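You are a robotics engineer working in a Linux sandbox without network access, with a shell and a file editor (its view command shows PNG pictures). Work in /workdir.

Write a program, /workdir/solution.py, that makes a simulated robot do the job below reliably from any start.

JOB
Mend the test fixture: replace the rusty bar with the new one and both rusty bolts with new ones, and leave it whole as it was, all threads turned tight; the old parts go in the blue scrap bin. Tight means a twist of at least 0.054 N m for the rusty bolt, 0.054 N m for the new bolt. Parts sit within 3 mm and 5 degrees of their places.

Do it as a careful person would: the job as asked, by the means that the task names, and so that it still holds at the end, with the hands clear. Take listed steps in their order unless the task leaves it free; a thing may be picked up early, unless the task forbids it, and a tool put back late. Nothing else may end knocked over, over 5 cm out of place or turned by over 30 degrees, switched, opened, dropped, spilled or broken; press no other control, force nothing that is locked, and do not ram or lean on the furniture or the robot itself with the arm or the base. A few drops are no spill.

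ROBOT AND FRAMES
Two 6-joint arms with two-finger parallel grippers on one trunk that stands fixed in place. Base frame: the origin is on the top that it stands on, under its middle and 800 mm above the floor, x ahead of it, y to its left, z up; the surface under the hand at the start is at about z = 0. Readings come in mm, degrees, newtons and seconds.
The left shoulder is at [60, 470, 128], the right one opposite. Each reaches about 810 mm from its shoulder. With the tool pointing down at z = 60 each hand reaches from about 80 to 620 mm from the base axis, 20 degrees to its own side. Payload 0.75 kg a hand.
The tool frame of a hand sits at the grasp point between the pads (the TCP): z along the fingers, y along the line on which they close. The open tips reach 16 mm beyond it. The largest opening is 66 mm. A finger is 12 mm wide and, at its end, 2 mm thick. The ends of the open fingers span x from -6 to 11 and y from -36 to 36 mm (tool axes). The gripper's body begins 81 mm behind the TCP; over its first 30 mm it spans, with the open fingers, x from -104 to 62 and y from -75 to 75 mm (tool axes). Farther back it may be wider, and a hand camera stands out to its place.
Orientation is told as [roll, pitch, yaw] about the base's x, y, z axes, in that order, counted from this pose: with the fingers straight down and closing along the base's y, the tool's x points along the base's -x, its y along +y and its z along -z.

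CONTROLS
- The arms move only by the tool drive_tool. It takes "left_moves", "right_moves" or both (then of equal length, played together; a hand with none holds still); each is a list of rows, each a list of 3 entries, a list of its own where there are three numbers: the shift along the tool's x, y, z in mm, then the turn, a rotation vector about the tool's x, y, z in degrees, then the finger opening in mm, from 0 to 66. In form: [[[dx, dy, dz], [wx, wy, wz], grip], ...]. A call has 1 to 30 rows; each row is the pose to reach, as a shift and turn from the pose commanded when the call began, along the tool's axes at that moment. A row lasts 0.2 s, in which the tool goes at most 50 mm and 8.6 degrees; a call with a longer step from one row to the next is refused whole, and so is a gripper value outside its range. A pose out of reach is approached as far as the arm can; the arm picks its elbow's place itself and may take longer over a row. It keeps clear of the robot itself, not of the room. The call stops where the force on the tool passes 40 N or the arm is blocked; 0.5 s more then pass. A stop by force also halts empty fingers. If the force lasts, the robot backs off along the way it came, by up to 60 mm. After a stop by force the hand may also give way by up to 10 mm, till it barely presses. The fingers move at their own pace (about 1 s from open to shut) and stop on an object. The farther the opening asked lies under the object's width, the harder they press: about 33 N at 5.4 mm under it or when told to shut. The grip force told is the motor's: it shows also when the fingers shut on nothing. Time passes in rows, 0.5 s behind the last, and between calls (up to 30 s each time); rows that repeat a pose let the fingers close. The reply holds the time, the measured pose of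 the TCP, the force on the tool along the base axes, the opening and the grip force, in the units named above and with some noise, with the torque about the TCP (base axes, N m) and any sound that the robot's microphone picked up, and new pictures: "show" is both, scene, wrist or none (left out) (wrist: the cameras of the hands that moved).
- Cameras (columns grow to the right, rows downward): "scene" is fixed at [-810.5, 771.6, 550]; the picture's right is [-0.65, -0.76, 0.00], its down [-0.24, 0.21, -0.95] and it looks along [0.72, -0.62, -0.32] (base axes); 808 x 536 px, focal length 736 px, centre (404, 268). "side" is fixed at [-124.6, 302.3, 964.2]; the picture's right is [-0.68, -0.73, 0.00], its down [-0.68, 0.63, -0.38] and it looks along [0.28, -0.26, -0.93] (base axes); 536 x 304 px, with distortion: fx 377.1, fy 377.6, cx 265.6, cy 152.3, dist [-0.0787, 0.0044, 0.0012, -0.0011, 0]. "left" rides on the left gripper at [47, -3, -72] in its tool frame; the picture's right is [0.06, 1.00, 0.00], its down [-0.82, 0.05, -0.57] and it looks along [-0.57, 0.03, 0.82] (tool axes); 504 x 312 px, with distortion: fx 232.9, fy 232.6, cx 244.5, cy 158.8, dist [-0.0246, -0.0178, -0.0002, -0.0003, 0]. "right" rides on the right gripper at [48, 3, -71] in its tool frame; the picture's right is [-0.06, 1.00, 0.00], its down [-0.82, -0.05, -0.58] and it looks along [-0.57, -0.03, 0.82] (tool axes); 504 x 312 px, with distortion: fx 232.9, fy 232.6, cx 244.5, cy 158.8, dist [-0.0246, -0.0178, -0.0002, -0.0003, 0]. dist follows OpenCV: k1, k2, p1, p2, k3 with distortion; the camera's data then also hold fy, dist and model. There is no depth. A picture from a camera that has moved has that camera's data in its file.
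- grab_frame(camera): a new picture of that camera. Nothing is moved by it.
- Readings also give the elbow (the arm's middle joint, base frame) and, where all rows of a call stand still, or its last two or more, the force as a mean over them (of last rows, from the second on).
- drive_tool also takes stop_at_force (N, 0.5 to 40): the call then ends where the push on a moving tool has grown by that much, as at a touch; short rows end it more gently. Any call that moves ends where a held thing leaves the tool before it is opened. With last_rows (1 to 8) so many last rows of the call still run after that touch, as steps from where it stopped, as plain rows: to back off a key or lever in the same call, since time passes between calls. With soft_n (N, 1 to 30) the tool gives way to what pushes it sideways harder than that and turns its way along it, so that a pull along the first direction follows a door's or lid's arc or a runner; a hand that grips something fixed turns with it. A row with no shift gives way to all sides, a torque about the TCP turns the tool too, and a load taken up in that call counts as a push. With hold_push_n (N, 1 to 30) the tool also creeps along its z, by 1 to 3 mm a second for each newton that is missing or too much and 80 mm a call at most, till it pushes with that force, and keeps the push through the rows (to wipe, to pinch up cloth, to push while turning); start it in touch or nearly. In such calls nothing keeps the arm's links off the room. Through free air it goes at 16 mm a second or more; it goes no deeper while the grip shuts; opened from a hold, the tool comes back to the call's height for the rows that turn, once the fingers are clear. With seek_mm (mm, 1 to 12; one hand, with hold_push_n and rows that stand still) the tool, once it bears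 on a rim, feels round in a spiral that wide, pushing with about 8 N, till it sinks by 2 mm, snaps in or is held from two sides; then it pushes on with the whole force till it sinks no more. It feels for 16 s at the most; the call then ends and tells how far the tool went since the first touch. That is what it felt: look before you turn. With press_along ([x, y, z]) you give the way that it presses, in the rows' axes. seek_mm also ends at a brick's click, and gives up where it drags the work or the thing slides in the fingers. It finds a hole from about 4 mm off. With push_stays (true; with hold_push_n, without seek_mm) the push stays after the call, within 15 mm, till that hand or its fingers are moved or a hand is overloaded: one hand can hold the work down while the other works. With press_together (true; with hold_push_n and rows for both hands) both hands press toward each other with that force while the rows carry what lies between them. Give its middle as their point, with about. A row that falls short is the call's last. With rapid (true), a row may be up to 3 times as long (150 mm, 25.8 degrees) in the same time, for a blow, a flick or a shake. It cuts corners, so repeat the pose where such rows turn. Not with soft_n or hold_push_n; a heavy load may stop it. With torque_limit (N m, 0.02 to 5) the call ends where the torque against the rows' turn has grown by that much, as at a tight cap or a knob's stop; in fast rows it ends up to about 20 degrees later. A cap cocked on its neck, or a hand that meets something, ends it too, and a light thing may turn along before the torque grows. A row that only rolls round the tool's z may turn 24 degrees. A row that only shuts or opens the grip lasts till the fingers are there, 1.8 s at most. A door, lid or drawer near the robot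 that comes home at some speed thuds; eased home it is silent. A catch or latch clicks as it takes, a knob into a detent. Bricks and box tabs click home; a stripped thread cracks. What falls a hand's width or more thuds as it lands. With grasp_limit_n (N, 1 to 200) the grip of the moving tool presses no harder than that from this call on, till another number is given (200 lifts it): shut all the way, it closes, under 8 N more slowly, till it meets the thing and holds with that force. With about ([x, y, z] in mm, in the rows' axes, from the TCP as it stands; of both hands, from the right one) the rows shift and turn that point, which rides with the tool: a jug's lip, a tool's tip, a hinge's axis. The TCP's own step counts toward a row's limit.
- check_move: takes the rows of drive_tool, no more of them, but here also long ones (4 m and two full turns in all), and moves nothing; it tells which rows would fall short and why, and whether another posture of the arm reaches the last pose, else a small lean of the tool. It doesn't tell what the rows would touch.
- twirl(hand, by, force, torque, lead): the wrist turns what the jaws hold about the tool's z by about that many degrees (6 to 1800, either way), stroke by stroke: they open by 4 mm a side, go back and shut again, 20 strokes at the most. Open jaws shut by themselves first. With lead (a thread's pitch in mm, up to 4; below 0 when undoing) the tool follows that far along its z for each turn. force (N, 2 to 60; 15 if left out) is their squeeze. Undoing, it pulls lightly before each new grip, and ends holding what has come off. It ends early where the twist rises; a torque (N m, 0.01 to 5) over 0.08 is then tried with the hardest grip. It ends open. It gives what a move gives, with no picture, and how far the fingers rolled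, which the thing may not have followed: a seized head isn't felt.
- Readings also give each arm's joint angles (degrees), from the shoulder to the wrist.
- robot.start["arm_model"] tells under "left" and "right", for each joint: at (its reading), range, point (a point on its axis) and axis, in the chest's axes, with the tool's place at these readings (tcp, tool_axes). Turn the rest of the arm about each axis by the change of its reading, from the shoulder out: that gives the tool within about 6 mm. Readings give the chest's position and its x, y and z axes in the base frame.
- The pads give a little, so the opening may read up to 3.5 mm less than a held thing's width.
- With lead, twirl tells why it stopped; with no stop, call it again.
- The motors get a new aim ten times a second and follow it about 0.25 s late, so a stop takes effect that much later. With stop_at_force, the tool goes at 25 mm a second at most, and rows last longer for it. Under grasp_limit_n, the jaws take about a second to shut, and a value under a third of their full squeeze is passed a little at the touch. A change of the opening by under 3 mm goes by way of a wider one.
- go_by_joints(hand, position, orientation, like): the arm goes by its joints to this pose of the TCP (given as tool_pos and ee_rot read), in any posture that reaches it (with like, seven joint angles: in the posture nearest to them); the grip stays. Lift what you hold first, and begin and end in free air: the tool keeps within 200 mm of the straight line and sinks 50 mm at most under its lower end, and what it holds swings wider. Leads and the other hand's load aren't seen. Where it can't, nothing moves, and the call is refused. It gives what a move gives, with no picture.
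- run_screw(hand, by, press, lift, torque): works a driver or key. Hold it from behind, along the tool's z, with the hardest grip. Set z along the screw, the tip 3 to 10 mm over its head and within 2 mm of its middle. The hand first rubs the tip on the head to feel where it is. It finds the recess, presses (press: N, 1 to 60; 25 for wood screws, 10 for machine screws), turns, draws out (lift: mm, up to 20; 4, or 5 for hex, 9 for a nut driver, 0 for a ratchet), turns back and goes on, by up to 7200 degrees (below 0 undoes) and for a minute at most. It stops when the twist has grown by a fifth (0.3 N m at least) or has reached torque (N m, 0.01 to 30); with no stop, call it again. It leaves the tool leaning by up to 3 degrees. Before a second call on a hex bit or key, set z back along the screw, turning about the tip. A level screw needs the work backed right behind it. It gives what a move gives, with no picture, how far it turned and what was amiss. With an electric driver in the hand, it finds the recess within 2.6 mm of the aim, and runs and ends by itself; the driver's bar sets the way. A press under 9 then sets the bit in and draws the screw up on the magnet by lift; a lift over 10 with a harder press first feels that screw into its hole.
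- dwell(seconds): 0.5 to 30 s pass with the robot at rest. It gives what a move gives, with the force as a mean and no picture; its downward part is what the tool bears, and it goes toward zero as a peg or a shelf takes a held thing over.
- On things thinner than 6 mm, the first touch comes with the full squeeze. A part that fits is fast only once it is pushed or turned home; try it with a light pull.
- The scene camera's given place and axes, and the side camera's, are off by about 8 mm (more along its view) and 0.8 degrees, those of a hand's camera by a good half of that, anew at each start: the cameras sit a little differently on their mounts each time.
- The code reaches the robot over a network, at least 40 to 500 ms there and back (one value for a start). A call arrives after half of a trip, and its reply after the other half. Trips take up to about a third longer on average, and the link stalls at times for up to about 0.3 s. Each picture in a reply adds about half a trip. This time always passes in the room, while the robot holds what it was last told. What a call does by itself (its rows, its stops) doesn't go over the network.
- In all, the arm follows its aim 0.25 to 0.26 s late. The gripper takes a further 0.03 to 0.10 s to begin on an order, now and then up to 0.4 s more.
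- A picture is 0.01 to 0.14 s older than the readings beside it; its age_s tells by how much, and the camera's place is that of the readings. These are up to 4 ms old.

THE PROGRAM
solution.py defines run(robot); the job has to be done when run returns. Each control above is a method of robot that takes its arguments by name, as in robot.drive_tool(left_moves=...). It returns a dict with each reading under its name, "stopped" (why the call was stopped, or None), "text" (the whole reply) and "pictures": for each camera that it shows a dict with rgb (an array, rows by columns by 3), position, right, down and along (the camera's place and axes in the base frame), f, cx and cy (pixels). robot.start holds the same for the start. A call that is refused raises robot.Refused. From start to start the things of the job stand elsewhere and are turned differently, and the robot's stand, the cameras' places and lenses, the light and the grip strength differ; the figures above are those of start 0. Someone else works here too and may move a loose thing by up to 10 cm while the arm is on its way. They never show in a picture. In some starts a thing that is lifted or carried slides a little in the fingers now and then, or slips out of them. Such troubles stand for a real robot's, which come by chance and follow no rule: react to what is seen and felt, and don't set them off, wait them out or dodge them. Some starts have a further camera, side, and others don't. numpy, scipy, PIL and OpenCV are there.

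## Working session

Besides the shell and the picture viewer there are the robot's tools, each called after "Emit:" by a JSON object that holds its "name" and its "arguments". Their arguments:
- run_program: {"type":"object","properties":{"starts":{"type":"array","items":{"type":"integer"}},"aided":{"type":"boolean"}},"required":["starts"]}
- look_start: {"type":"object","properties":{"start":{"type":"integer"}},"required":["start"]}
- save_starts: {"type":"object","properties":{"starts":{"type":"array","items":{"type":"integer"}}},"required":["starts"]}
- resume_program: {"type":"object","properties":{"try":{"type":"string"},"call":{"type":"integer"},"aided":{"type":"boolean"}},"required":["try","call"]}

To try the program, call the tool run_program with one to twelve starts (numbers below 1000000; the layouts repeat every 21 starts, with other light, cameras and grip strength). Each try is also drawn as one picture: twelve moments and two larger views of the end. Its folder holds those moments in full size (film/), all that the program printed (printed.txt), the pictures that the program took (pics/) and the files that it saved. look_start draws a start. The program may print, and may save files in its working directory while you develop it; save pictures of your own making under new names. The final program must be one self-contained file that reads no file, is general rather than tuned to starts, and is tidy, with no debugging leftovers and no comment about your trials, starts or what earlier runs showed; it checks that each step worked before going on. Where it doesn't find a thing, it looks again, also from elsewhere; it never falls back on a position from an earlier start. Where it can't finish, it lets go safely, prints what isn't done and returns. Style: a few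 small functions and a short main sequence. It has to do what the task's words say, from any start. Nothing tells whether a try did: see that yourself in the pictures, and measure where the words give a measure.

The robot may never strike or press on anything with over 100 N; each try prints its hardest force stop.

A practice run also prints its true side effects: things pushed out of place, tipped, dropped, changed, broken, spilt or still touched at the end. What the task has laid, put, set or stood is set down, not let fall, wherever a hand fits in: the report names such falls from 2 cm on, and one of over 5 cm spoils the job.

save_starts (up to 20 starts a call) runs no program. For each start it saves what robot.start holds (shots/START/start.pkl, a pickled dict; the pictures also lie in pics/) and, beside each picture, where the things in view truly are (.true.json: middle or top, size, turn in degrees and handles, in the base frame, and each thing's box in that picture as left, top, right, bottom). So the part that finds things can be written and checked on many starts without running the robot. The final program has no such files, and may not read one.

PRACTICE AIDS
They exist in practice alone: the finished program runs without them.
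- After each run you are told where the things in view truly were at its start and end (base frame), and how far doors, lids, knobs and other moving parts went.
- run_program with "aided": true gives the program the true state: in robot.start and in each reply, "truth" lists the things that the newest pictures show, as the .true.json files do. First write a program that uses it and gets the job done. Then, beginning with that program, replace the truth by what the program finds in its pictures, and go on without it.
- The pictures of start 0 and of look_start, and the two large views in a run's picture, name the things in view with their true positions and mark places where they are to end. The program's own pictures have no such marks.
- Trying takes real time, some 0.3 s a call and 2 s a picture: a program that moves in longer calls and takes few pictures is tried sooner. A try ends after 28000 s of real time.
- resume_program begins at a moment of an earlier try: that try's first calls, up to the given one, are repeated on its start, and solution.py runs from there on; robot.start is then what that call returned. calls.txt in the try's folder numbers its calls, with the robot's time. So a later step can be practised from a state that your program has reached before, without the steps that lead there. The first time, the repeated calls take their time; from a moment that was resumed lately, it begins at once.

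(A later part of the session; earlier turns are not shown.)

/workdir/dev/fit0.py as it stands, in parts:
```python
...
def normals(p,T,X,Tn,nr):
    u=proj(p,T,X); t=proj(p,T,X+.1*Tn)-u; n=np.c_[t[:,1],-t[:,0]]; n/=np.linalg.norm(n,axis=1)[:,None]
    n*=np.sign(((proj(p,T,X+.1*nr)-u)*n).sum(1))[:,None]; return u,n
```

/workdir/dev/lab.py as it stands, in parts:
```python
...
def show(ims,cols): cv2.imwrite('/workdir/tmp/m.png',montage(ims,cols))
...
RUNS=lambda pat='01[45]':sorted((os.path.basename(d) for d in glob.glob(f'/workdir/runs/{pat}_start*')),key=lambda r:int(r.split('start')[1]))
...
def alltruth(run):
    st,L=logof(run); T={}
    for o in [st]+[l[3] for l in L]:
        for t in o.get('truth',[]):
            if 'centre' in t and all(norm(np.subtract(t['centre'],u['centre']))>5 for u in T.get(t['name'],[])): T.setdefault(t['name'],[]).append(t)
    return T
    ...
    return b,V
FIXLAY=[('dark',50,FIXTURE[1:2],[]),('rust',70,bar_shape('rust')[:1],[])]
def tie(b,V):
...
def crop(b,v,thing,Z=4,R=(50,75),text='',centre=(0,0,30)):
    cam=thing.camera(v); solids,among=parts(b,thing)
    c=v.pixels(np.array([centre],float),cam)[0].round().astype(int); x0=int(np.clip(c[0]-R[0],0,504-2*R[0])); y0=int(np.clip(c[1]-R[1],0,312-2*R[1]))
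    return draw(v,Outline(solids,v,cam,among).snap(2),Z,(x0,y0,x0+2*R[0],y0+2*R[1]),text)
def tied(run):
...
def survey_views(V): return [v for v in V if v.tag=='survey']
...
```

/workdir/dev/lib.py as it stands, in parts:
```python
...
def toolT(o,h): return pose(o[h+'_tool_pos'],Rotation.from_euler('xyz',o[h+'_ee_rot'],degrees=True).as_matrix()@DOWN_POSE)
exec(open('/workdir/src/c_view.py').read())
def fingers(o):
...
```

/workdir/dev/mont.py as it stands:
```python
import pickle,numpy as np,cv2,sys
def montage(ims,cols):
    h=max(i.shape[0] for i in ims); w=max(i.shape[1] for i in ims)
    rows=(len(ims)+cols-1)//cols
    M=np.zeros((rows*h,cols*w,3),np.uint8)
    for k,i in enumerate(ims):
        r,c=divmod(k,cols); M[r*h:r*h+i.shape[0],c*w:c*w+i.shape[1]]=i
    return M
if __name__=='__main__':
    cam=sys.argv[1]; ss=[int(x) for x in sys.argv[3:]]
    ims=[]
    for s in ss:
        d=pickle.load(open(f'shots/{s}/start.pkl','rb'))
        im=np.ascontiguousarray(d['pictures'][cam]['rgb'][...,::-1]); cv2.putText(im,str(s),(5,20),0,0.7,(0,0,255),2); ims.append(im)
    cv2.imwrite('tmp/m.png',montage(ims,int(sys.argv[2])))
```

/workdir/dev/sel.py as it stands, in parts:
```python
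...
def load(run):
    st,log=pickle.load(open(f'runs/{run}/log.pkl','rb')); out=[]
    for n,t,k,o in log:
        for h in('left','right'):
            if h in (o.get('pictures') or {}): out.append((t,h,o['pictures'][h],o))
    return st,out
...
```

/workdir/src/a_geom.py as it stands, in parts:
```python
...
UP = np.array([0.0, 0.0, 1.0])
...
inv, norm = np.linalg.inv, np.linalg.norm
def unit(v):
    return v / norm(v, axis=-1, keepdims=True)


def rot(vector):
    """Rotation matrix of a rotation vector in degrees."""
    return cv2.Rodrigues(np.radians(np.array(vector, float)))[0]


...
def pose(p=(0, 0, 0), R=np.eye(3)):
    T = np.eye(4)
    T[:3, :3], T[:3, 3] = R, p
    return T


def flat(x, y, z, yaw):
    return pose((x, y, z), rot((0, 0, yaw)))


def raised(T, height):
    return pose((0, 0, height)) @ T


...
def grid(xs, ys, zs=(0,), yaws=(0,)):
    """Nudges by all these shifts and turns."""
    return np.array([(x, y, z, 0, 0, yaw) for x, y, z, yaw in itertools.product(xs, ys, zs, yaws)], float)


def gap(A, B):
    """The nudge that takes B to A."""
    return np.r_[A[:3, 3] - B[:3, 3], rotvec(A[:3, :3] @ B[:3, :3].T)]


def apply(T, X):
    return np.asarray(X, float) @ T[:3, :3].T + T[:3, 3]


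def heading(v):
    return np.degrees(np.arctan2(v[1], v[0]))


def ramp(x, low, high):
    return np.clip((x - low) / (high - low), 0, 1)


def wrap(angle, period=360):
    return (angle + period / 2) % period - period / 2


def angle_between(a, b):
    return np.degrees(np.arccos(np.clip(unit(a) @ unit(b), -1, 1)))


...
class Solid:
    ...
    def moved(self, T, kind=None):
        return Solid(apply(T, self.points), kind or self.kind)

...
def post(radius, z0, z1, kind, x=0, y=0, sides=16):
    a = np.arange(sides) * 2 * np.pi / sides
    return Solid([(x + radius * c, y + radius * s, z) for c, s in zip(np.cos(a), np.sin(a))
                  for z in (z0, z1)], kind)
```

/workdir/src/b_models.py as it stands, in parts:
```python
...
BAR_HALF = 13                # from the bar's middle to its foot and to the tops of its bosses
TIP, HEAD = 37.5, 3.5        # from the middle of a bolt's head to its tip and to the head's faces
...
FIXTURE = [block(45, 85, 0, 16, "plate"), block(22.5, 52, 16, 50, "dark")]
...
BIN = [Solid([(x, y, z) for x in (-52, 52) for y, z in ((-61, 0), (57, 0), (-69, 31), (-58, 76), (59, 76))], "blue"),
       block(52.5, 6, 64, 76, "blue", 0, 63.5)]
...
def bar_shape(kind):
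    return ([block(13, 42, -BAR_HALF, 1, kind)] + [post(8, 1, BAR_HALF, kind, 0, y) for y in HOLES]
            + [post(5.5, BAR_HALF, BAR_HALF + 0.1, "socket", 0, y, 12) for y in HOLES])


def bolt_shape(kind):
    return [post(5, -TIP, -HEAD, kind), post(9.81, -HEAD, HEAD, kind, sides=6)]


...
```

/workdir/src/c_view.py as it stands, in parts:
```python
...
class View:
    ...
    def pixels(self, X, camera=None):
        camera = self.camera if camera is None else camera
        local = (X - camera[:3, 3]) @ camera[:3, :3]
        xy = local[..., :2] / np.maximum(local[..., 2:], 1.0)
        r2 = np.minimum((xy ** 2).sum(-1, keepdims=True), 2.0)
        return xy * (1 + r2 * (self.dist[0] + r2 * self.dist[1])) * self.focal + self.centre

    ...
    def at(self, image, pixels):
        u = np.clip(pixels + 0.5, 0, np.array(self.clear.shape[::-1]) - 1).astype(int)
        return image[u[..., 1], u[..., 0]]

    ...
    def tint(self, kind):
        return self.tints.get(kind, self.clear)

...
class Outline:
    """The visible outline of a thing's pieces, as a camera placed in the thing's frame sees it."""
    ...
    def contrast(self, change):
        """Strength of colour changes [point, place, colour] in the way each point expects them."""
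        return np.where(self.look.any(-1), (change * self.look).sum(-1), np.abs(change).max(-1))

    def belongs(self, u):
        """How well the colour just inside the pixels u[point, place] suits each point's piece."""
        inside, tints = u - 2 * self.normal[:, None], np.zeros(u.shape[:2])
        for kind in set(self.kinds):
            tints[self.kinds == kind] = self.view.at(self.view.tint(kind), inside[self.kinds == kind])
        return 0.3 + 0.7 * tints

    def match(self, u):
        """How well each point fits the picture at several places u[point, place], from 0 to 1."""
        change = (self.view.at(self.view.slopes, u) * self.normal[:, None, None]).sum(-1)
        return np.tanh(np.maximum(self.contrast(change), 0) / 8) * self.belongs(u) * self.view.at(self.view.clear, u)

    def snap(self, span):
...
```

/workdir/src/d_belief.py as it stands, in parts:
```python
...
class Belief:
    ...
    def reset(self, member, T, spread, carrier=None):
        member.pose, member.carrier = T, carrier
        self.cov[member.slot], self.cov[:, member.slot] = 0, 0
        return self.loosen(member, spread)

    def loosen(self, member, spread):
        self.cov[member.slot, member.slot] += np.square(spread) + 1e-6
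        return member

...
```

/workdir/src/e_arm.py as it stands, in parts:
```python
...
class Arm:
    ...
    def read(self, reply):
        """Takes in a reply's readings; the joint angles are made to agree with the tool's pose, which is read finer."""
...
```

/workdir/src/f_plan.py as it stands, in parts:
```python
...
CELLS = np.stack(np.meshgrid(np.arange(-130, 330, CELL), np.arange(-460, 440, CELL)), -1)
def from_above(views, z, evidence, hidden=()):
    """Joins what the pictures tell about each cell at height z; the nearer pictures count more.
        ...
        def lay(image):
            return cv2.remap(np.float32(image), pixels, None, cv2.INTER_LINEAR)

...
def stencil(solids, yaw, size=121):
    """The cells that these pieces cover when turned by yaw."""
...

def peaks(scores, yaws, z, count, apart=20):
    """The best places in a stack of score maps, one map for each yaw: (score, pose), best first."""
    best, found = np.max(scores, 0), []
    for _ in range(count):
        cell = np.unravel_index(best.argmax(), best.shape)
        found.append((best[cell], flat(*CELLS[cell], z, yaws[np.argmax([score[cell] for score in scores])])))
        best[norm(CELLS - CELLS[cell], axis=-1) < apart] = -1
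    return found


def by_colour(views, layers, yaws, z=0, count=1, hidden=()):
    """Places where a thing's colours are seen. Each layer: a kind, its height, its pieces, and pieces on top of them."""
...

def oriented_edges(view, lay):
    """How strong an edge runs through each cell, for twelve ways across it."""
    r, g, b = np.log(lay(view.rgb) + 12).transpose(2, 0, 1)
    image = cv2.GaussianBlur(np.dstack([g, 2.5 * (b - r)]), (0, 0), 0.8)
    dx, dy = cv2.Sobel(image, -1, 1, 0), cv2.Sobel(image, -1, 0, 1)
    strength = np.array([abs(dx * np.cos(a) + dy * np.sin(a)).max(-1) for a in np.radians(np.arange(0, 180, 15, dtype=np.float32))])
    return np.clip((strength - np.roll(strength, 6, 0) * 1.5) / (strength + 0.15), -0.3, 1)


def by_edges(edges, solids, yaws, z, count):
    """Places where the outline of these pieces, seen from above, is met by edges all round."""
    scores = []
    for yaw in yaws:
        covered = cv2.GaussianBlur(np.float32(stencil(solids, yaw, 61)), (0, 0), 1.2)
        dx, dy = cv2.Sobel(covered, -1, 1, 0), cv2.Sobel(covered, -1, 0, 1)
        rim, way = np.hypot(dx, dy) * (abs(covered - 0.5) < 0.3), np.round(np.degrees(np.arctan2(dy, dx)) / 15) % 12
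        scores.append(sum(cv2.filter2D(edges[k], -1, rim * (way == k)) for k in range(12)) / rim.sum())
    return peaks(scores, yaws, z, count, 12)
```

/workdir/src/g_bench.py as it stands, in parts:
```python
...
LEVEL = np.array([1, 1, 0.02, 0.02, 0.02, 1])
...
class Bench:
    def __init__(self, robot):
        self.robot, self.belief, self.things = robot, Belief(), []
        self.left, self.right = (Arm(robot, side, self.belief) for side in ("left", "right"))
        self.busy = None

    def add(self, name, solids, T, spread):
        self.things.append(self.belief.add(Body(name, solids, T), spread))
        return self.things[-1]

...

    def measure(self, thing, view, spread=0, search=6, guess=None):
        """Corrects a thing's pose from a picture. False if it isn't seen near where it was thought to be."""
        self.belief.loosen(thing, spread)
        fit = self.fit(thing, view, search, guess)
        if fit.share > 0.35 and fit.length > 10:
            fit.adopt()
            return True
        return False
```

View /workdir/tmp/m.png

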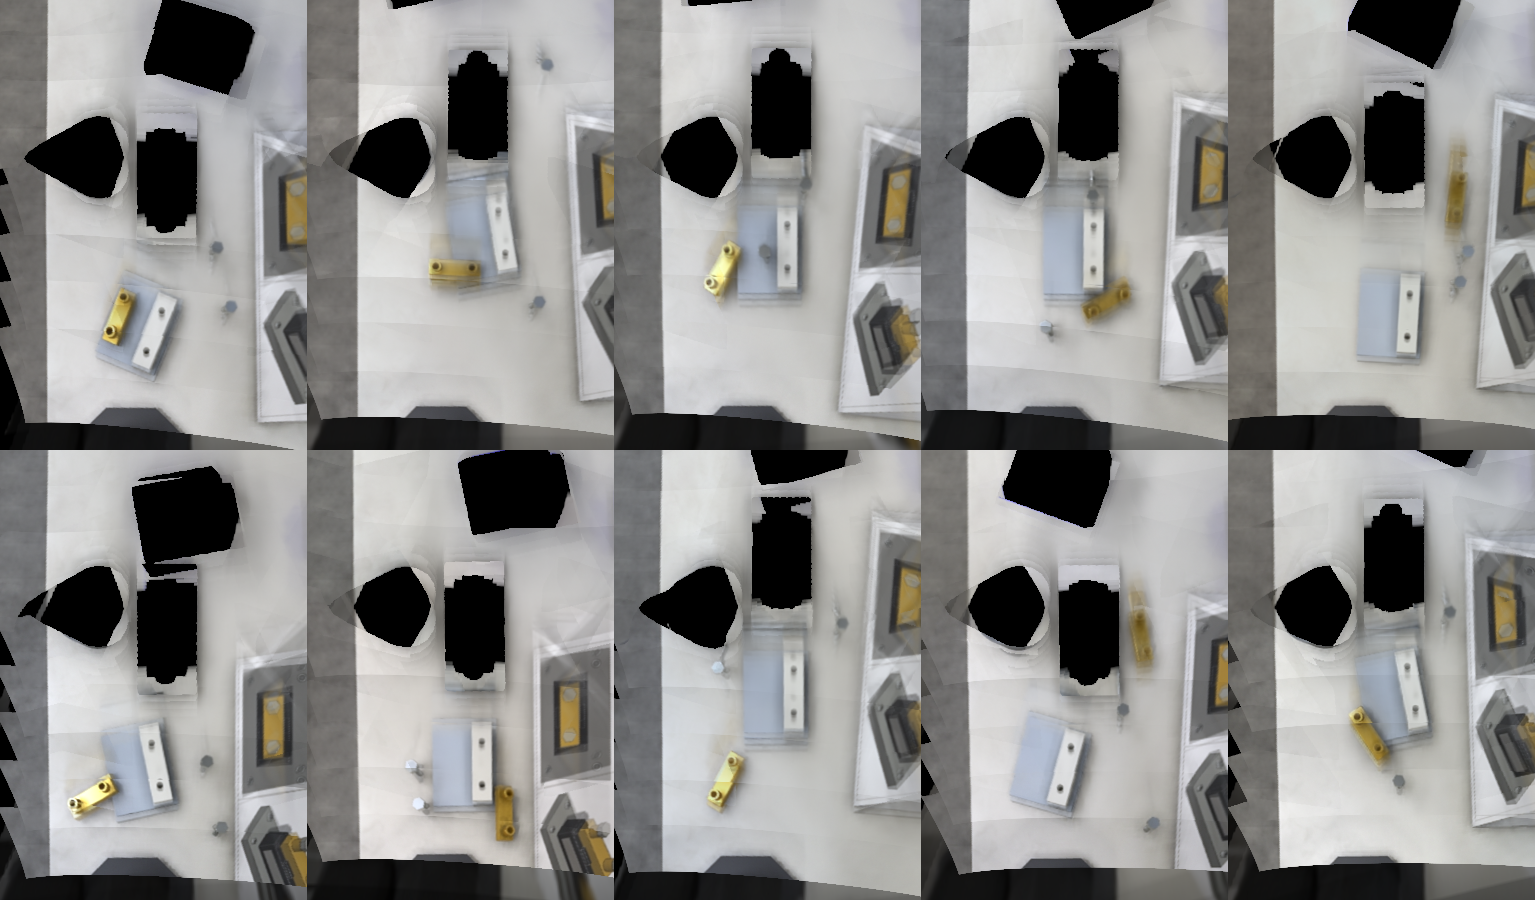

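```bash
cd /workdir && python - <<'E'
def sub(f,a,b,n=1):
    s=open(f).read(); assert a in s,(f,a); open(f,'w').write(s.replace(a,b) if n==0 else s.replace(a,b,n))
sub('src/c_view.py','''        change = (self.view.at(self.view.slopes, u) * self.normal[:, None, None]).sum(-1)
        return np.tanh(np.maximum(self.contrast(change), 0) / 8) * self.belongs(u) * self.view.at(self.view.clear, u)
''','''        slopes = self.view.at(self.view.slopes, u)
        across, along = (self.contrast((slopes * way[:, None, None]).sum(-1))
                         for way in (self.normal, self.normal[:, ::-1] * (1, -1)))
        return np.tanh(np.maximum(across - abs(along), 0) / 7) * self.belongs(u) * self.view.at(self.view.clear, u)
''')
E
cat >> src/f_plan.py <<'E'


def support(views, solids, among, guess):
    """How well all pictures together show these pieces near a guess of their pose, and where they show them best."""
    shifts = grid(np.arange(-6, 7, 1.5), np.arange(-6, 7, 1.5), np.arange(-4, 5, 2))[:, :3]
    pieces, total, length = [solid.moved(guess) for solid in solids], 0, 20
    for view in sorted(views, key=lambda view: norm(gap(view.camera, guess)[:3]))[:7]:
        outline, weight = Outline(pieces, view, view.camera, among), (300 / norm(gap(view.camera, guess)[:3])) ** 3
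        total += weight * outline.match(view.pixels(outline.X[:, None] + shifts)).sum(0)
        length += weight * view.at(view.clear, outline.u).sum()
    return total.max() / length, pose(shifts[total.argmax()]) @ guess
E
cd dev && cat > t31.py <<'E'
from lab import *
ims=[]
LYING=pose((0,0,8.6),rot((0,-96,0)))
for run in RUNS():
    b,V=tied(run); T=alltruth(run); S=survey_views(V); t0=time.time()
    tb=T['blue scrap bin'][0]; b.add('bin',BIN,flat(*tb['centre'][:2],0,tb['yaw']),0)
    s,P=by_colour(S,[('brass',18,bar_shape('brass')[:1],[])],np.arange(-90,90,10),z=15)[0]; b.add('bar',bar_shape('brass'),P,0)
    hid=[p for t in b.things for p in t.pieces()]
    C=by_edges(from_above(S,41,oriented_edges,hid),[post(9.2,0,1,'')],[0],41,12)
    E=from_above(S,7,oriented_edges,hid); sh=[s.moved(LYING) for s in bolt_shape('steel')]
    C+=[(s,pose((0,0,-7))@P@LYING) for s,P in by_edges(E,sh,np.arange(0,360,15),7,8)]
    t1=time.time(); R=[(*support(S,bolt_shape('steel'),hid,P),s) for s,P in C]
    R.sort(key=lambda c:-c[0]); o=''
    for s,P,s0 in R[:6]:
        d=min(norm(apply(P,(0,0,-17))-t['centre']) for t in T['new bolt']); o+=f" {s:.2f}/{s0:.2f}{'*' if d<10 else ''}@{P[2,3]:.0f}"+('' if d<10 else str(P[:2,3].round().astype(int)))
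    print(run[4:],[round(t['centre'][2]) for t in T['new bolt']],o,round(t1-t0,1),round(time.time()-t1,1))
E
time python t31.py
```

```text
start1 [20, 20]  0.61/0.42*@37 0.59/0.51*@37 0.45/0.34@13[308  66] 0.43/0.35@11[310  66] 0.42/0.35@5[142 215] 0.42/0.33@11[310  78] 7.4 2.1
start2 [20, 20]  0.57/0.49*@37 0.52/0.50*@37 0.44/0.35@5[328  17] 0.42/0.31@13[190 107] 0.41/0.35@13[323  46] 0.41/0.33@13[324  58] 6.6 1.7
start3 [20, 28]  0.50/0.37@5[150 185] 0.44/0.22*@37 0.44/0.35@13[152 152] 0.44/0.34@5[150 173] 0.44/0.34@5[154 108] 0.44/0.34@9[152 142] 7.7 1.7
start4 [20, 20]  0.50/0.35*@37 0.48/0.35@9[152 120] 0.45/0.33@5[152 138] 0.45/0.32@11[152  89] 0.43/0.32@5[152 173] 0.43/0.34@5[152 154] 6.8 2.4
start5 [20, 20]  0.53/0.52*@37 0.48/0.43@5[330  60] 0.46/0.39@5[330  59] 0.42/0.37@11[160 293] 0.42/0.35@5[330  47] 0.42/0.34@5[164 250] 7.5 1.7
start6 [20, 20]  0.62/0.48*@39 0.53/0.28*@41 0.49/0.35@13[124 221] 0.49/0.35@7[130 252] 0.44/0.36@5[108 168] 0.42/0.35@5[240 192] 7.9 2.7
start7 [20, 20]  0.50/0.27*@37 0.49/0.35@9[258 202] 0.49/0.38*@37 0.43/0.40@11[274 344] 0.42/0.36@5[226 242] 0.41/0.35@5[226 215] 7.5 1.8
start8 [20, 20]  0.60/0.36*@37 0.49/0.38*@37 0.48/0.35@5[161 132] 0.46/0.37@5[161 178] 0.46/0.34@5[161 172] 0.46/0.34@7[161  68] 7.9 2.0
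start9 [20, 20]  0.54/0.42*@37 0.48/0.35@5[330 114] 0.44/0.40@13[324 132] 0.44/0.34@13[323 144] 0.42/0.41@5[119 186] 0.42/0.49*@37 7.7 1.9
start10 [20, 20]  0.65/0.48*@37 0.55/0.45*@37 0.48/0.22@37[ 101 -266] 0.46/0.33@7[167  95] 0.43/0.33@13[173 131] 0.42/0.34@13[242  34] 7.7 1.8
start11 [20, 20]  0.57/0.32*@37 0.41/0.25*@37 0.38/0.31@13[311 266] 0.38/0.29@13[266  58] 0.37/0.33@11[161 232] 0.37/0.29@11[272  72] 7.5 2.1
start12 [20, 20]  0.58/0.43*@37 0.51/0.49*@37 0.42/0.29@11[180  88] 0.40/0.29@11[272 100] 0.40/0.29@13[182  77] 0.38/0.13@41[ 242 -356] 8.2 2.2
start13 [20, 7]  0.59/0.46*@37 0.47/0.33@5[160 258] 0.47/0.41*@5 0.43/0.18@39[  53 -172] 0.43/0.42@9[326 185] 0.42/0.38@5[328 134] 8.2 2.4
real	2m7.094s
user	2m6.886s
sys	0m1.128s
```

```bash
cd /workdir && python - <<'E'
s=open('src/f_plan.py').read()
i=s.index('def by_edges')
s=s[:i]+'''def evenly(normals):
    """Weights for the points of an outline by which each direction counts about the same."""
    return 1 / (np.exp(6 * (normals @ normals.T - 1)).sum(1) + 0.03 * len(normals))


def by_edges(views, solids, rest, yaws, count, hidden):
    """Places where edges are seen all round the outline that these pieces have from above when posed as rest."""
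    edges, scores = from_above(views, rest[2, 3], oriented_edges, hidden), []
    for yaw in yaws:
        covered = cv2.GaussianBlur(np.float32(stencil([solid.moved(rest) for solid in solids], yaw, 61)), (0, 0), 1.2)
        dx, dy = cv2.Sobel(covered, -1, 1, 0), cv2.Sobel(covered, -1, 0, 1)
        rim, way = np.float32(abs(covered - 0.5) < 0.25), np.round(np.degrees(np.arctan2(dy, dx)) / 15) % 12
        rim[rim > 0] = evenly(unit(np.c_[dx[rim > 0], dy[rim > 0]]))
        scores.append(sum(cv2.filter2D(edges[k], -1, rim * (way == k)) for k in range(12)) / rim.sum())
    return [T @ rest for _, T in peaks(scores, yaws, 0, count, 20)]


def support(views, solids, among, guess):
    """How well all pictures together show these pieces near a guess of their pose, and where they show them best."""
    shifts = grid(np.arange(-6, 7, 1.5), np.arange(-6, 7, 1.5), (-2, 0, 2))[:, :3]
    pieces, total, length = [solid.moved(guess) for solid in solids], 0, 0.5
    for view in sorted(views, key=lambda view: norm(gap(view.camera, guess)[:3]))[:7]:
        outline = Outline(pieces, view, view.camera, among)
        weights = evenly(outline.normal) * (300 / norm(gap(view.camera, guess)[:3])) ** 3
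        total += weights @ outline.match(view.pixels(outline.X[:, None] + shifts))
        length += weights @ view.at(view.clear, outline.u)
    return total.max() / length, pose(shifts[total.argmax()]) @ guess
'''
open('src/f_plan.py','w').write(s)
E
cd dev && cat > t31.py <<'E'
from lab import *
ims=[]
LYING=pose((0,0,8.6),rot((0,-96,0)))
for run in RUNS():
    b,V=tied(run); T=alltruth(run); S=survey_views(V); t0=time.time()
    tb=T['blue scrap bin'][0]; b.add('bin',BIN,flat(*tb['centre'][:2],0,tb['yaw']),0)
    s,P=by_colour(S,[('brass',18,bar_shape('brass')[:1],[])],np.arange(-90,90,10),z=15)[0]; b.add('bar',bar_shape('brass'),P,0)
    hid=[p for t in b.things for p in t.pieces()]; sh=bolt_shape('steel')
    C=by_edges(S,sh,flat(0,0,TIP,0),[0,30],8,hid)+by_edges(S,sh,flat(0,0,TIP+8,0),[0,30],6,hid)+by_edges(S,sh,LYING,np.arange(0,360,15),8,hid)
    t1=time.time(); R=[(*support(S,sh,hid,P),i) for i,P in enumerate(C)]
    R.sort(key=lambda c:-c[0]); o=''; K=[]
    for s,P,s0 in R:
        if any(norm(P[:2,3]-Q[:2,3])<15 for Q in K) or len(K)>5: continue
        K.append(P)
        d=min(norm(apply(P,(0,0,-17))-t['centre']) for t in T['new bolt']); o+=f" {s:.2f}/{s0}{'*' if d<10 else ''}@{P[2,3]:.0f}"+('' if d<10 else str(P[:2,3].round().astype(int)))
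    print(run[4:],[round(t['centre'][2]) for t in T['new bolt']],o,round(t1-t0,1),round(time.time()-t1,1))
E
time python t31.py
```

```text
start1 [20, 20]  0.67/1*@38 0.66/0*@38 0.39/19@11[314 125] 0.38/16@7[142 214] 0.38/3@36[317  47] 0.37/15@7[ 92 320] 10.4 2.0
start2 [20, 20]  0.64/0*@38 0.59/1*@36 0.46/12@44[ 112 -349] 0.43/4@36[120 168] 0.42/10@48[326  74] 0.39/17@9[328  56] 9.6 1.7
start3 [20, 28]  0.51/9*@44 0.49/3*@36 0.48/15@11[284 113] 0.43/1@36[299  36] 0.41/17@7[150 194] 0.39/21@11[278 250] 10.1 1.7
start4 [20, 20]  0.65/0*@36 0.51/2*@36 0.46/1@38[305  50] 0.42/21@7[150  80] 0.42/16@7[306   6] 0.36/15@11[107 192] 9.2 1.4
start5 [20, 20]  0.58/1*@36 0.49/15@7[328  64] 0.48/0*@36 0.42/14@11[160 293] 0.36/19@7[326  30] 0.35/20@7[164 178] 8.9 2.1
start6 [20, 20]  0.73/0*@38 0.63/3*@36 0.47/5@36[ 24 269] 0.47/16@7[136 284] 0.46/8@48[274 210] 0.43/21@9[120 208] 9.4 1.6
start7 [20, 20]  0.62/3*@36 0.57/1*@38 0.45/15@11[274 344] 0.45/20@9[258 202] 0.42/0@38[270 186] 0.40/14@7[284 377] 9.5 1.3
start8 [20, 20]  0.68/1*@36 0.56/0*@36 0.44/14@9[161 170] 0.43/16@7[161  68] 0.43/3@38[ 202 -310] 0.42/2@36[320 -38] 8.2 1.2
start9 [20, 20]  0.66/1*@36 0.56/0*@36 0.47/11@44[326 131] 0.43/10@48[328  71] 0.39/14@9[119 188] 0.37/16@7[ 83 300] 9.0 2.0
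start10 [20, 20]  0.74/0*@38 0.62/1*@36 0.56/10@44[ 101 -268] 0.51/5@38[ 132 -352] 0.47/14@9[ 124 -320] 0.41/15@7[176 161] 9.4 1.6
start11 [20, 20]  0.64/0*@36 0.46/1*@36 0.43/5@36[113 214] 0.43/18@11[125 204] 0.36/14@11[161 232] 0.36/10@48[294 234] 9.2 1.6
start12 [20, 20]  0.65/1*@36 0.62/0*@36 0.42/14@7[174 118] 0.40/19@7[185  17] 0.38/2@38[320  32] 0.38/4@36[332 -12] 10.1 1.7
start13 [20, 7]  0.69/0*@36 0.50/14*@7 0.45/7@38[  54 -172] 0.40/18@11[324 185] 0.40/11@48[324 110] 0.40/15*@7 10.5 1.8
real	2m27.149s
user	2m27.242s
sys	0m1.196s
```

```bash
cd /workdir && cat > src/g_find.py <<'E'
# ---------------------------------------------------------------- finding things

STANDING = flat(0, 0, TIP, 0)
LYING = pose((0, 0, 8.6), rot((0, -96, 0)))


def likely_places(thing, views, hidden):
    """Guesses of a loose thing's pose from the plan of the bench."""
    kind, half_turn = thing.solids[0].kind, np.arange(0, 180, 10)
    if "bin" in thing.name:
        return [T @ flat(0, 0, 0, yaw) for T in by_colour(views, [(kind, 60, BIN)], half_turn, 1) for yaw in (0, 180)]
    if "bar" in thing.name:
        return [T @ pose((0, 0, BAR_HALF + lift), rot((tilt, 0, 0)))
                for T in by_colour(views, [(kind, 18, thing.solids[:1])], half_turn, 2, hidden)
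                for lift, tilt in ((0, 0), (7, 0), (5, -8), (5, 8), (10, -17), (10, 17), (14, -27), (14, 27))]
    return (by_edges(views, thing.solids, STANDING, (0, 30), 8, hidden)
            + by_edges(views, thing.solids, raised(STANDING, 8), (0, 30), 5, hidden)
            + by_edges(views, thing.solids, LYING, np.arange(0, 360, 15), 7, hidden))


def freedom(thing):
    """How unsure a first guess of a loose thing's pose is."""
    if "bin" in thing.name:
        return 6 * LEVEL
    if "bar" in thing.name:
        return [3, 3, 3, 5, 5, 5]
    return [2, 2, 2, 0.3, 0.3, 15] if upright(thing) else [2, 2, 1.5, 8, 8, 8]


def upright(thing):
    return thing.place[2, 2] > 0.8


def locate(bench, thing, views, placed):
    """Finds a loose thing in the pictures of a survey, among the things that are placed already."""
    hidden = [piece for other in placed for piece in other.pieces()]
    found = [support(views, thing.solids, hidden, guess) for guess in likely_places(thing, views, hidden)]

    def merit(option):
        score, place = option[0], option[1][:3, 3]
        return score - 0.2 * ramp(place[0], 240, 300) - 0.15 * sum(norm(place - blank) < 20 for blank in bench.blanks)

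    thing.pose = max(found, key=merit)[1]
    bench.belief.reset(thing, thing.pose, freedom(thing))
    for view in nearest(views, thing.place, 4):
        bench.measure(thing, view, search=3, least=0.5)
E
python - <<'E'
def sub(f,a,b,n=1):
    s=open(f).read(); assert a in s,(f,a); open(f,'w').write(s.replace(a,b) if n==0 else s.replace(a,b,n))
s=open('src/f_plan.py').read()
i=s.index('def peaks'); j=s.index('def oriented_edges')
s=s[:i]+'''def peaks(scores, yaws, count, apart):
    """The best places on the bench in a stack of score maps, one map for each yaw."""
    best, found = np.max(scores, 0), []
    for _ in range(count):
        cell = np.unravel_index(best.argmax(), best.shape)
        found.append(flat(*CELLS[cell], 0, yaws[np.argmax([score[cell] for score in scores])]))
        best[norm(CELLS - CELLS[cell], axis=-1) < apart] = -1
    return found


def by_colour(views, layers, yaws, count, hidden=()):
    """Places where a thing's colours are seen. Each layer is a kind, its height and its pieces."""
    scores = np.zeros((len(yaws), *CELLS.shape[:2]), np.float32)
    for kind, height, solids in layers:
        plan = from_above(views, height, lambda view, lay: 2 * lay(view.tint(kind)) - 1, hidden)
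        for score, yaw in zip(scores, yaws):
            inside = stencil(solids, yaw)
            around = cv2.dilate(inside, np.ones((13, 13))) - inside
            score += cv2.filter2D(plan, -1, inside / inside.sum() - around / around.sum())
    return peaks(scores, yaws, count, 40)


'''+s[j:]
s=s.replace('return [T @ rest for _, T in peaks(scores, yaws, 0, count, 20)]','return [T @ rest for T in peaks(scores, yaws, count, 20)]')
s=s.replace('''def support(''','''def nearest(views, place, count):
    """The nearest of the pictures that have this place in clear view."""
    views = sorted(views, key=lambda view: (-int(view.at(view.clear, view.pixels(place[:3, 3]))), norm(gap(view.camera, place)[:3])))
    return views[:count]


def support(''').replace('sorted(views, key=lambda view: norm(gap(view.camera, guess)[:3]))[:7]','nearest(views, guess, 6)')
open('src/f_plan.py','w').write(s)
sub('src/g_bench.py','def measure(self, thing, view, spread=0, search=6, guess=None):','def measure(self, thing, view, spread=0, search=6, guess=None, turns=(0,), least=0.4):')
sub('src/g_bench.py','''        fit = self.fit(thing, view, search, guess)
        if fit.share > 0.35''','''        fit = self.fit(thing, view, search, guess, turns)
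        if fit.share > least''')
sub('src/g_bench.py','self.busy = None\n','self.busy, self.blanks = None, []\n')
sub('dev/lab.py',"FIXLAY=[('dark',50,FIXTURE[1:2],[]),('rust',70,bar_shape('rust')[:1],[])]","FIXLAY=[('dark',50,FIXTURE[1:2]),('rust',70,bar_shape('rust')[:1])]")
E
cd dev && cat > t32.py <<'E'
from lab import *
ims=[]; REC=[]
_f=Bench.fit
def fit(b,*a,**k): r=_f(b,*a,**k); REC.append(f'{r.share:.2f}/{r.length}/{r.surprise:.1f}'); return r
Bench.fit=fit
for run in RUNS()[int(sys.argv[1])::2]:
    b,V=tied(run); T=alltruth(run); S=survey_views(V); t0=time.time(); print(run)
    def rep(t):
        mid=apply(t.place,(0,0,-17 if 'bolt' in t.name else 0)); u=min(T[t.name],key=lambda u:norm(mid[:2]-u['centre'][:2]))
        s=f"{(mid-u['centre']).round(0)} yaw {wrap(heading(t.place[:3,0])-u['yaw']-(90 if 'bar' in t.name else 0),360 if 'bin' in t.name else 180 if 'bar' in t.name else 60):.0f} tilt {angle_between(t.place[:3,2],UP):.0f}/{u['tilt']} "+' '.join(REC); REC.clear(); return s
    for name,sh in [('blue scrap bin',BIN),('new bar',bar_shape('brass')),('new bolt',bolt_shape('steel')),('new bolt',bolt_shape('steel'))]:
        placed=list(b.things); t=b.add(name,sh,np.eye(4),0); locate(b,t,S,placed); print('  ',name,rep(t))
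    for v in V:
        if v.tag.startswith('new'):
            t=min((t for t in b.things if t.name==v.tag),key=lambda t:norm(v.pixels(t.place[:3,3])-(245,120)))
            b.belief.loosen(v.owner,[.2,.2,.2,.5,.5,.5]); b.measure(t,v,2*LEVEL,9,turns=(-20,0,20) if 'bolt' in t.name and upright(t) else (0,)); print('     close',t.name,rep(t))
            ims.append(crop(b,v,t,2 if 'bar' in t.name else 3,(75,75) if 'bar' in t.name else (50,50),run[4:],(0,0,-10)))
pickle.dump(ims,open(f'/workdir/tmp/ims{sys.argv[1]}.pkl','wb'))
E
(python t32.py 0 > ../tmp/o0.txt 2>&1 &  python t32.py 1 > ../tmp/o1.txt 2>&1; wait); cat ../tmp/o0.txt ../tmp/o1.txt
```

```text
014_start1
   blue scrap bin [ -1.   0. -40.] yaw -0 tilt 0/0 0.98/128/1.9 0.85/190/2.8 0.78/192/1.9 0.80/207/0.8
   new bar [-4.  3. -1.] yaw -0 tilt 10/0 0.66/109/2.2 0.51/115/2.0 0.59/123/2.4 0.61/118/1.8
   new bolt [-2.  3. -1.] yaw -30 tilt 0/0 0.94/31/1.2 0.83/35/1.3 0.85/41/1.4 0.84/44/5.0
   new bolt [-2.  3. -1.] yaw 29 tilt 1/0 1.00/18/0.9 1.00/31/1.3 0.77/35/0.8 0.75/40/1.5
     close new bar [-6. -0. -1.] yaw -0 tilt 9/0 0.59/138/3.4
     close new bar [-9. -1. -1.] yaw 1 tilt 9/0 0.62/141/2.7
     close new bolt [-2.  1. -1.] yaw 29 tilt 0/0 0.80/45/2.7
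     close new bolt [-2.  1. -1.] yaw 30 tilt 0/0 0.93/45/0.9
     close new bolt [-2.  4. -1.] yaw 30 tilt 1/0 0.87/46/2.0
     close new bolt [-2.  1. -1.] yaw -30 tilt 1/0 0.87/46/1.3
014_start3
   blue scrap bin [ -2.  -3. -38.] yaw 0 tilt 0/0 0.65/98/1.0 0.60/166/3.1 0.83/189/3.7 0.88/185/1.3
   new bar [-1.  1. -4.] yaw -1 tilt 9/8 0.89/87/3.8 0.72/130/2.9 0.75/104/2.7 0.66/128/1.7
   new bolt [ 0.  0. -2.] yaw 28 tilt 0/0 0.71/28/0.6 0.83/35/2.7 0.95/40/1.6 0.82/44/1.2
   new bolt [ 1. -1. -2.] yaw -27 tilt 0/0 0.81/32/0.5 0.69/35/1.0 0.66/35/1.3 0.67/42/1.0
     close new bar [ 1.  2. -4.] yaw -0 tilt 8/8 0.80/137/3.2
     close new bar [-1.  8. -4.] yaw -0 tilt 8/8 0.87/143/4.1
     close new bolt [ 1. -0. -2.] yaw -28 tilt 0/0 0.62/42/1.4
     close new bolt [-1.  0. -2.] yaw 30 tilt 0/0 0.93/42/1.8
     close new bolt [-0.  0. -2.] yaw 29 tilt 0/0 0.74/46/1.2
     close new bolt [-0. -1. -2.] yaw -29 tilt 0/0 0.86/43/1.3
015_start5
   blue scrap bin [ -3.  -1. -40.] yaw -0 tilt 0/0 0.98/143/1.4 0.89/200/2.1 0.73/201/1.4 0.79/198/3.2
   new bar [ 0.  1. -2.] yaw 0 tilt 4/0 0.87/142/2.8 0.59/107/4.6 0.82/102/4.6 0.69/126/1.9
   new bolt [-0.  1. -1.] yaw -29 tilt 0/0 1.00/32/1.0 0.97/35/0.9 0.85/41/2.1 0.76/45/2.2
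   new bolt [-0.  1. -1.] yaw 28 tilt 0/0 0.72/36/0.6 0.86/29/0.8 0.82/40/1.9 0.91/44/0.5
     close new bar [ 1. -2. -2.] yaw 0 tilt 4/0 0.81/129/2.3
     close new bar [ 2. -3. -2.] yaw -1 tilt 4/0 0.77/129/3.0
     close new bolt [ 0. -1. -1.] yaw -30 tilt 0/0 0.88/40/3.3
     close new bolt [-1. -2. -1.] yaw -30 tilt 0/0 0.81/43/1.3
     close new bolt [-0. -1. -1.] yaw 30 tilt 0/0 0.88/41/1.6
     close new bolt [ 0. -2. -1.] yaw -29 tilt 0/0 0.85/41/0.8
015_start7
   blue scrap bin [ -1.  -2. -40.] yaw -0 tilt 0/0 0.98/105/0.5 0.88/190/2.9 0.91/182/2.1 0.93/203/1.8
   new bar [ 6. -1. -4.] yaw -0 tilt 21/22 0.96/85/5.2 0.85/140/4.3 0.60/107/4.2 0.57/102/1.8
   new bolt [ 4.  1. -3.] yaw 27 tilt 1/0 0.80/20/1.1 0.71/34/1.4 1.00/30/1.5 0.80/44/2.2
   new bolt [ 5.  1. -2.] yaw 30 tilt 0/0 0.72/32/1.2 0.88/34/0.7 0.68/47/0.5 0.86/49/1.3
     close new bar [ 6.  0. -4.] yaw -1 tilt 21/22 0.94/142/1.6
     close new bar [ 5.  2. -4.] yaw -2 tilt 21/22 0.90/138/2.6
     close new bolt [ 5. -1. -3.] yaw 29 tilt 0/0 0.89/45/2.6
     close new bolt [ 2. -3. -3.] yaw -29 tilt 0/0 0.93/43/2.0
     close new bolt [ 5.  1. -2.] yaw 30 tilt 0/0 0.00/0/0.0
015_start9
   blue scrap bin [ -1.   4. -40.] yaw -1 tilt 0/0 0.80/152/1.2 0.92/194/2.3 0.96/209/2.2 0.76/201/2.4
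   new bar [ 3.  6. -2.] yaw -1 tilt 3/0 0.71/140/1.6 0.54/136/2.5 0.57/133/1.9 0.55/104/3.3
   new bolt [2. 6. 0.] yaw 30 tilt 0/0 0.93/29/0.9 0.94/34/1.1 0.79/39/1.3 0.64/42/1.1
   new bolt [ 4.  4. -2.] yaw 28 tilt 0/0 0.94/34/0.8 0.80/49/2.5 0.84/49/1.4 0.80/50/0.9
     close new bar [ 3.  4. -2.] yaw -1 tilt 3/0 0.76/140/1.4
     close new bar [ 4.  4. -2.] yaw -1 tilt 3/0 0.76/138/1.2
     close new bolt [2. 4. 0.] yaw 29 tilt 0/0 0.80/46/1.7
     close new bolt [2. 4. 0.] yaw 29 tilt 0/0 0.80/45/0.7
     close new bolt [ 5.  4. -2.] yaw 29 tilt 0/0 0.72/43/1.9
     close new bolt [ 6.  1. -2.] yaw 29 tilt 0/0 0.83/42/1.4
015_start11
   blue scrap bin [  1.   0. -40.] yaw 0 tilt 0/0 0.72/163/2.2 0.87/163/1.7 0.82/175/4.0 0.84/185/1.3
   new bar [ 0.  3. -1.] yaw 0 tilt 4/0 0.64/139/1.2 0.46/99/2.1 0.69/122/5.3 0.83/138/1.3
   new bolt [ 2.  2. -3.] yaw -27 tilt 0/0 0.94/34/0.7 0.92/39/0.9 0.92/38/1.4 0.80/41/1.0
   new bolt [ 32. 151.  -8.] yaw -28 tilt 97/0 0.76/17/1.0 0.69/13/1.0 0.53/15/1.4 0.57/14/1.6
     close new bar [-0. -0. -1.] yaw -0 tilt 3/0 0.89/141/3.3
     close new bar [-2. -1. -1.] yaw -0 tilt 3/0 0.79/139/1.7
     close new bolt [ 2.  1. -3.] yaw -28 tilt 0/0 0.96/45/1.1
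     close new bolt [ 2. -0. -3.] yaw -29 tilt 0/0 0.84/44/0.8
     close new bolt [ 3. -1. -3.] yaw -29 tilt 0/0 1.00/21/0.3
     close new bolt [ 2. -0. -3.] yaw -29 tilt 0/0 0.83/30/0.3
015_start13
   blue scrap bin [ -2.  -1. -40.] yaw -0 tilt 0/0 0.74/152/2.0 0.78/201/2.0 0.79/203/2.6 0.85/197/5.1
   new bar [ 1.  2. -1.] yaw -0 tilt 5/0 0.76/98/1.5 0.66/134/3.8 0.78/130/2.5 0.71/129/2.4
   new bolt [ 1.  0. -1.] yaw 28 tilt 0/0 1.00/33/0.5 0.91/35/1.2 0.83/30/0.6 0.88/43/1.2
   new bolt [-160. -184.    2.] yaw -27 tilt 0/0 1.00/7/0.5 0.80/5/1.0 0.00/0/0.0 0.31/16/1.4
     close new bar [-2.  3. -1.] yaw -0 tilt 4/0 0.80/142/3.0
     close new bar [-4.  5. -1.] yaw 0 tilt 4/0 0.72/127/2.7
     close new bolt [ 1. -1. -0.] yaw 29 tilt 0/0 0.98/45/2.2
     close new bolt [ 1. -1. -0.] yaw 30 tilt 0/0 0.89/45/0.6
     close new bolt [ 2. -3. -0.] yaw -30 tilt 0/0 0.80/49/1.0
014_start2
   blue scrap bin [  5.  -1. -40.] yaw -0 tilt 0/0 0.64/100/1.2 0.81/168/1.2 0.93/194/2.3 0.88/191/1.2
   new bar [ 6.  2. -1.] yaw -0 tilt 2/0 0.90/138/1.6 0.67/142/1.6 0.44/125/3.5 0.72/141/5.5
   new bolt [6. 2. 0.] yaw -30 tilt 0/0 0.91/35/1.0 0.79/34/3.4 0.88/42/1.7 0.85/46/2.0
   new bolt [ 7. -1. -2.] yaw 27 tilt 0/0 0.97/34/1.1 0.73/30/1.8 0.80/41/1.5 0.93/46/1.5
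     close new bar [ 5. -0. -2.] yaw -0 tilt 2/0 0.93/140/2.2
     close new bar [ 4. -2. -2.] yaw 0 tilt 2/0 0.95/138/2.4
     close new bolt [6. 0. 0.] yaw -30 tilt 0/0 0.91/43/1.5
     close new bolt [ 5. -0.  0.] yaw -28 tilt 0/0 0.95/43/1.3
     close new bolt [ 7.  2. -2.] yaw 28 tilt 0/0 0.80/46/1.8
     close new bolt [ 6.  1. -2.] yaw 29 tilt 0/0 0.96/46/1.5
014_start4
   blue scrap bin [  2.   0. -40.] yaw 0 tilt 0/0 0.76/157/1.7 0.70/178/2.4 0.83/198/3.8 0.82/192/2.2
   new bar [-0.  0. -3.] yaw -1 tilt 2/28 0.63/143/1.0 0.39/140/2.2 0.31/139/2.4 0.47/141/5.4
   new bolt [-0.  2. -2.] yaw -28 tilt 0/0 0.82/33/1.0 1.00/35/1.5 0.82/44/1.7 0.85/46/0.9
   new bolt [ 1.  2. -3.] yaw 26 tilt 0/0 0.83/29/1.1 0.61/36/0.6 0.76/37/1.6 0.62/39/1.4
     close new bar [-1. -0. -1.] yaw -1 tilt 4/28 0.50/139/2.4
     close new bar [-2.  1. -1.] yaw -0 tilt 4/28 0.47/140/2.5
     close new bolt [-0.  1. -2.] yaw -29 tilt 0/0 0.84/45/1.0
     close new bolt [ 0.  0. -2.] yaw 29 tilt 0/0 0.91/44/0.8
     close new bolt [ 1.  1. -3.] yaw 28 tilt 0/0 0.82/44/0.6
     close new bolt [ 1. -1. -3.] yaw 29 tilt 0/0 0.70/43/1.8
015_start6
   blue scrap bin [ -0.   1. -40.] yaw -0 tilt 0/0 0.92/199/1.7 0.81/180/0.6 0.82/203/2.0 0.94/193/3.8
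   new bar [-2. 13. -2.] yaw -1 tilt 8/6 0.47/139/4.1 0.81/115/2.4 0.80/116/1.4 0.71/112/1.1
   new bolt [2. 4. 0.] yaw -29 tilt 0/0 1.00/28/1.7 0.89/35/1.8 0.95/37/0.9 0.76/46/5.4
   new bolt [2. 3. 1.] yaw 28 tilt 0/0 0.95/22/0.6 0.78/32/1.2 0.83/47/4.4 0.85/48/2.2
     close new bar [-2.  5. -4.] yaw 0 tilt 7/6 0.91/140/4.8
     close new bar [-2.  1. -3.] yaw 0 tilt 7/6 0.89/135/3.9
     close new bolt [ 2.  2. -0.] yaw -29 tilt 0/0 0.63/43/1.4
     close new bolt [ 1.  3. -0.] yaw -29 tilt 0/0 0.69/45/0.8
     close new bolt [2. 2. 1.] yaw 29 tilt 0/0 0.72/43/1.8
     close new bolt [2. 0. 1.] yaw -30 tilt 0/0 0.78/45/0.9
015_start8
   blue scrap bin [  3.  -1. -40.] yaw 0 tilt 0/0 0.92/198/1.3 0.81/201/1.8 0.81/198/6.0 0.88/185/0.8
   new bar [-2.  1. -3.] yaw -1 tilt 5/0 0.68/79/3.3 0.63/134/2.8 0.57/124/7.1 0.66/117/1.7
   new bolt [ 2.  1. -2.] yaw 30 tilt 0/0 0.91/35/0.7 0.79/39/1.4 0.87/39/2.8 0.82/44/2.0
   new bolt [-0.  0. -2.] yaw -26 tilt 0/0 0.85/33/1.1 0.77/31/2.2 0.96/23/3.6 0.86/44/1.0
     close new bar [-4. -1. -3.] yaw 0 tilt 4/0 0.71/130/2.5
     close new bar [-7. -1. -3.] yaw 1 tilt 4/0 0.77/138/3.0
     close new bolt [-1.  0. -2.] yaw -27 tilt 0/0 0.69/45/1.1
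     close new bolt [-1. -2. -2.] yaw -27 tilt 0/0 0.62/45/1.6
     close new bolt [ 2.  2. -2.] yaw 29 tilt 1/0 0.83/46/1.2
     close new bolt [ 1.  1. -2.] yaw 30 tilt 0/0 0.96/46/1.4
015_start10
   blue scrap bin [ -8.  -0. -40.] yaw -1 tilt 0/0 1.00/133/2.5 0.67/171/2.1 0.83/187/3.9 0.84/190/1.7
   new bar [-2.  4. -1.] yaw -1 tilt 1/0 0.99/136/2.5 0.84/141/3.6 0.61/135/3.3 0.79/136/5.8
   new bolt [ 1.  3. -1.] yaw 27 tilt 0/0 1.00/29/0.5 0.97/36/1.6 0.91/46/1.5 0.85/47/1.0
   new bolt [-2.  2. -2.] yaw 28 tilt 0/0 0.81/36/0.9 0.80/35/1.5 0.82/39/2.4 0.82/39/0.7
     close new bar [-1.  3. -1.] yaw -1 tilt 1/0 0.91/132/1.1
     close new bar [ 0.  3. -1.] yaw -1 tilt 1/0 0.84/129/0.8
     close new bolt [ 1.  2. -1.] yaw 26 tilt 0/0 0.86/44/1.4
     close new bolt [ 1. -0. -1.] yaw 29 tilt 0/0 0.91/43/1.4
     close new bolt [-2.  0. -2.] yaw 28 tilt 0/0 0.89/46/1.3
     close new bolt [-2.  0. -2.] yaw 29 tilt 0/0 0.84/44/1.3
015_start12
   blue scrap bin [  1.  -2. -40.] yaw 1 tilt 0/0 0.98/112/1.5 0.88/190/3.2 0.90/181/5.5 0.85/112/1.7
   new bar [-3.  1.  1.] yaw 0 tilt 4/0 0.73/127/2.6 0.64/134/3.3 0.69/88/4.4 0.68/141/0.7
   new bolt [ 1. -1. -2.] yaw 29 tilt 0/0 0.91/34/0.9 0.86/36/1.3 0.83/41/3.4 0.78/40/0.7
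   new bolt [ 0.  1. -1.] yaw -28 tilt 0/0 0.88/34/0.7 0.94/36/1.4 0.77/39/3.6 0.88/40/1.7
```

```bash
cd /workdir/dev && python - <<'E'
from lab import *
ims=pickle.load(open('/workdir/tmp/ims0.pkl','rb'))+pickle.load(open('/workdir/tmp/ims1.pkl','rb'))
bars=[ims[i] for i in range(len(ims))]
idx=[];k=0
for n in (6,6,6,5,6,6,5,6,6,6,6,6): idx+=[k+1]; k+=n
show([cv2.resize(ims[i],None,fx=1.3,fy=1.3) for i in idx],4)
E
```

```text
(no output)
```

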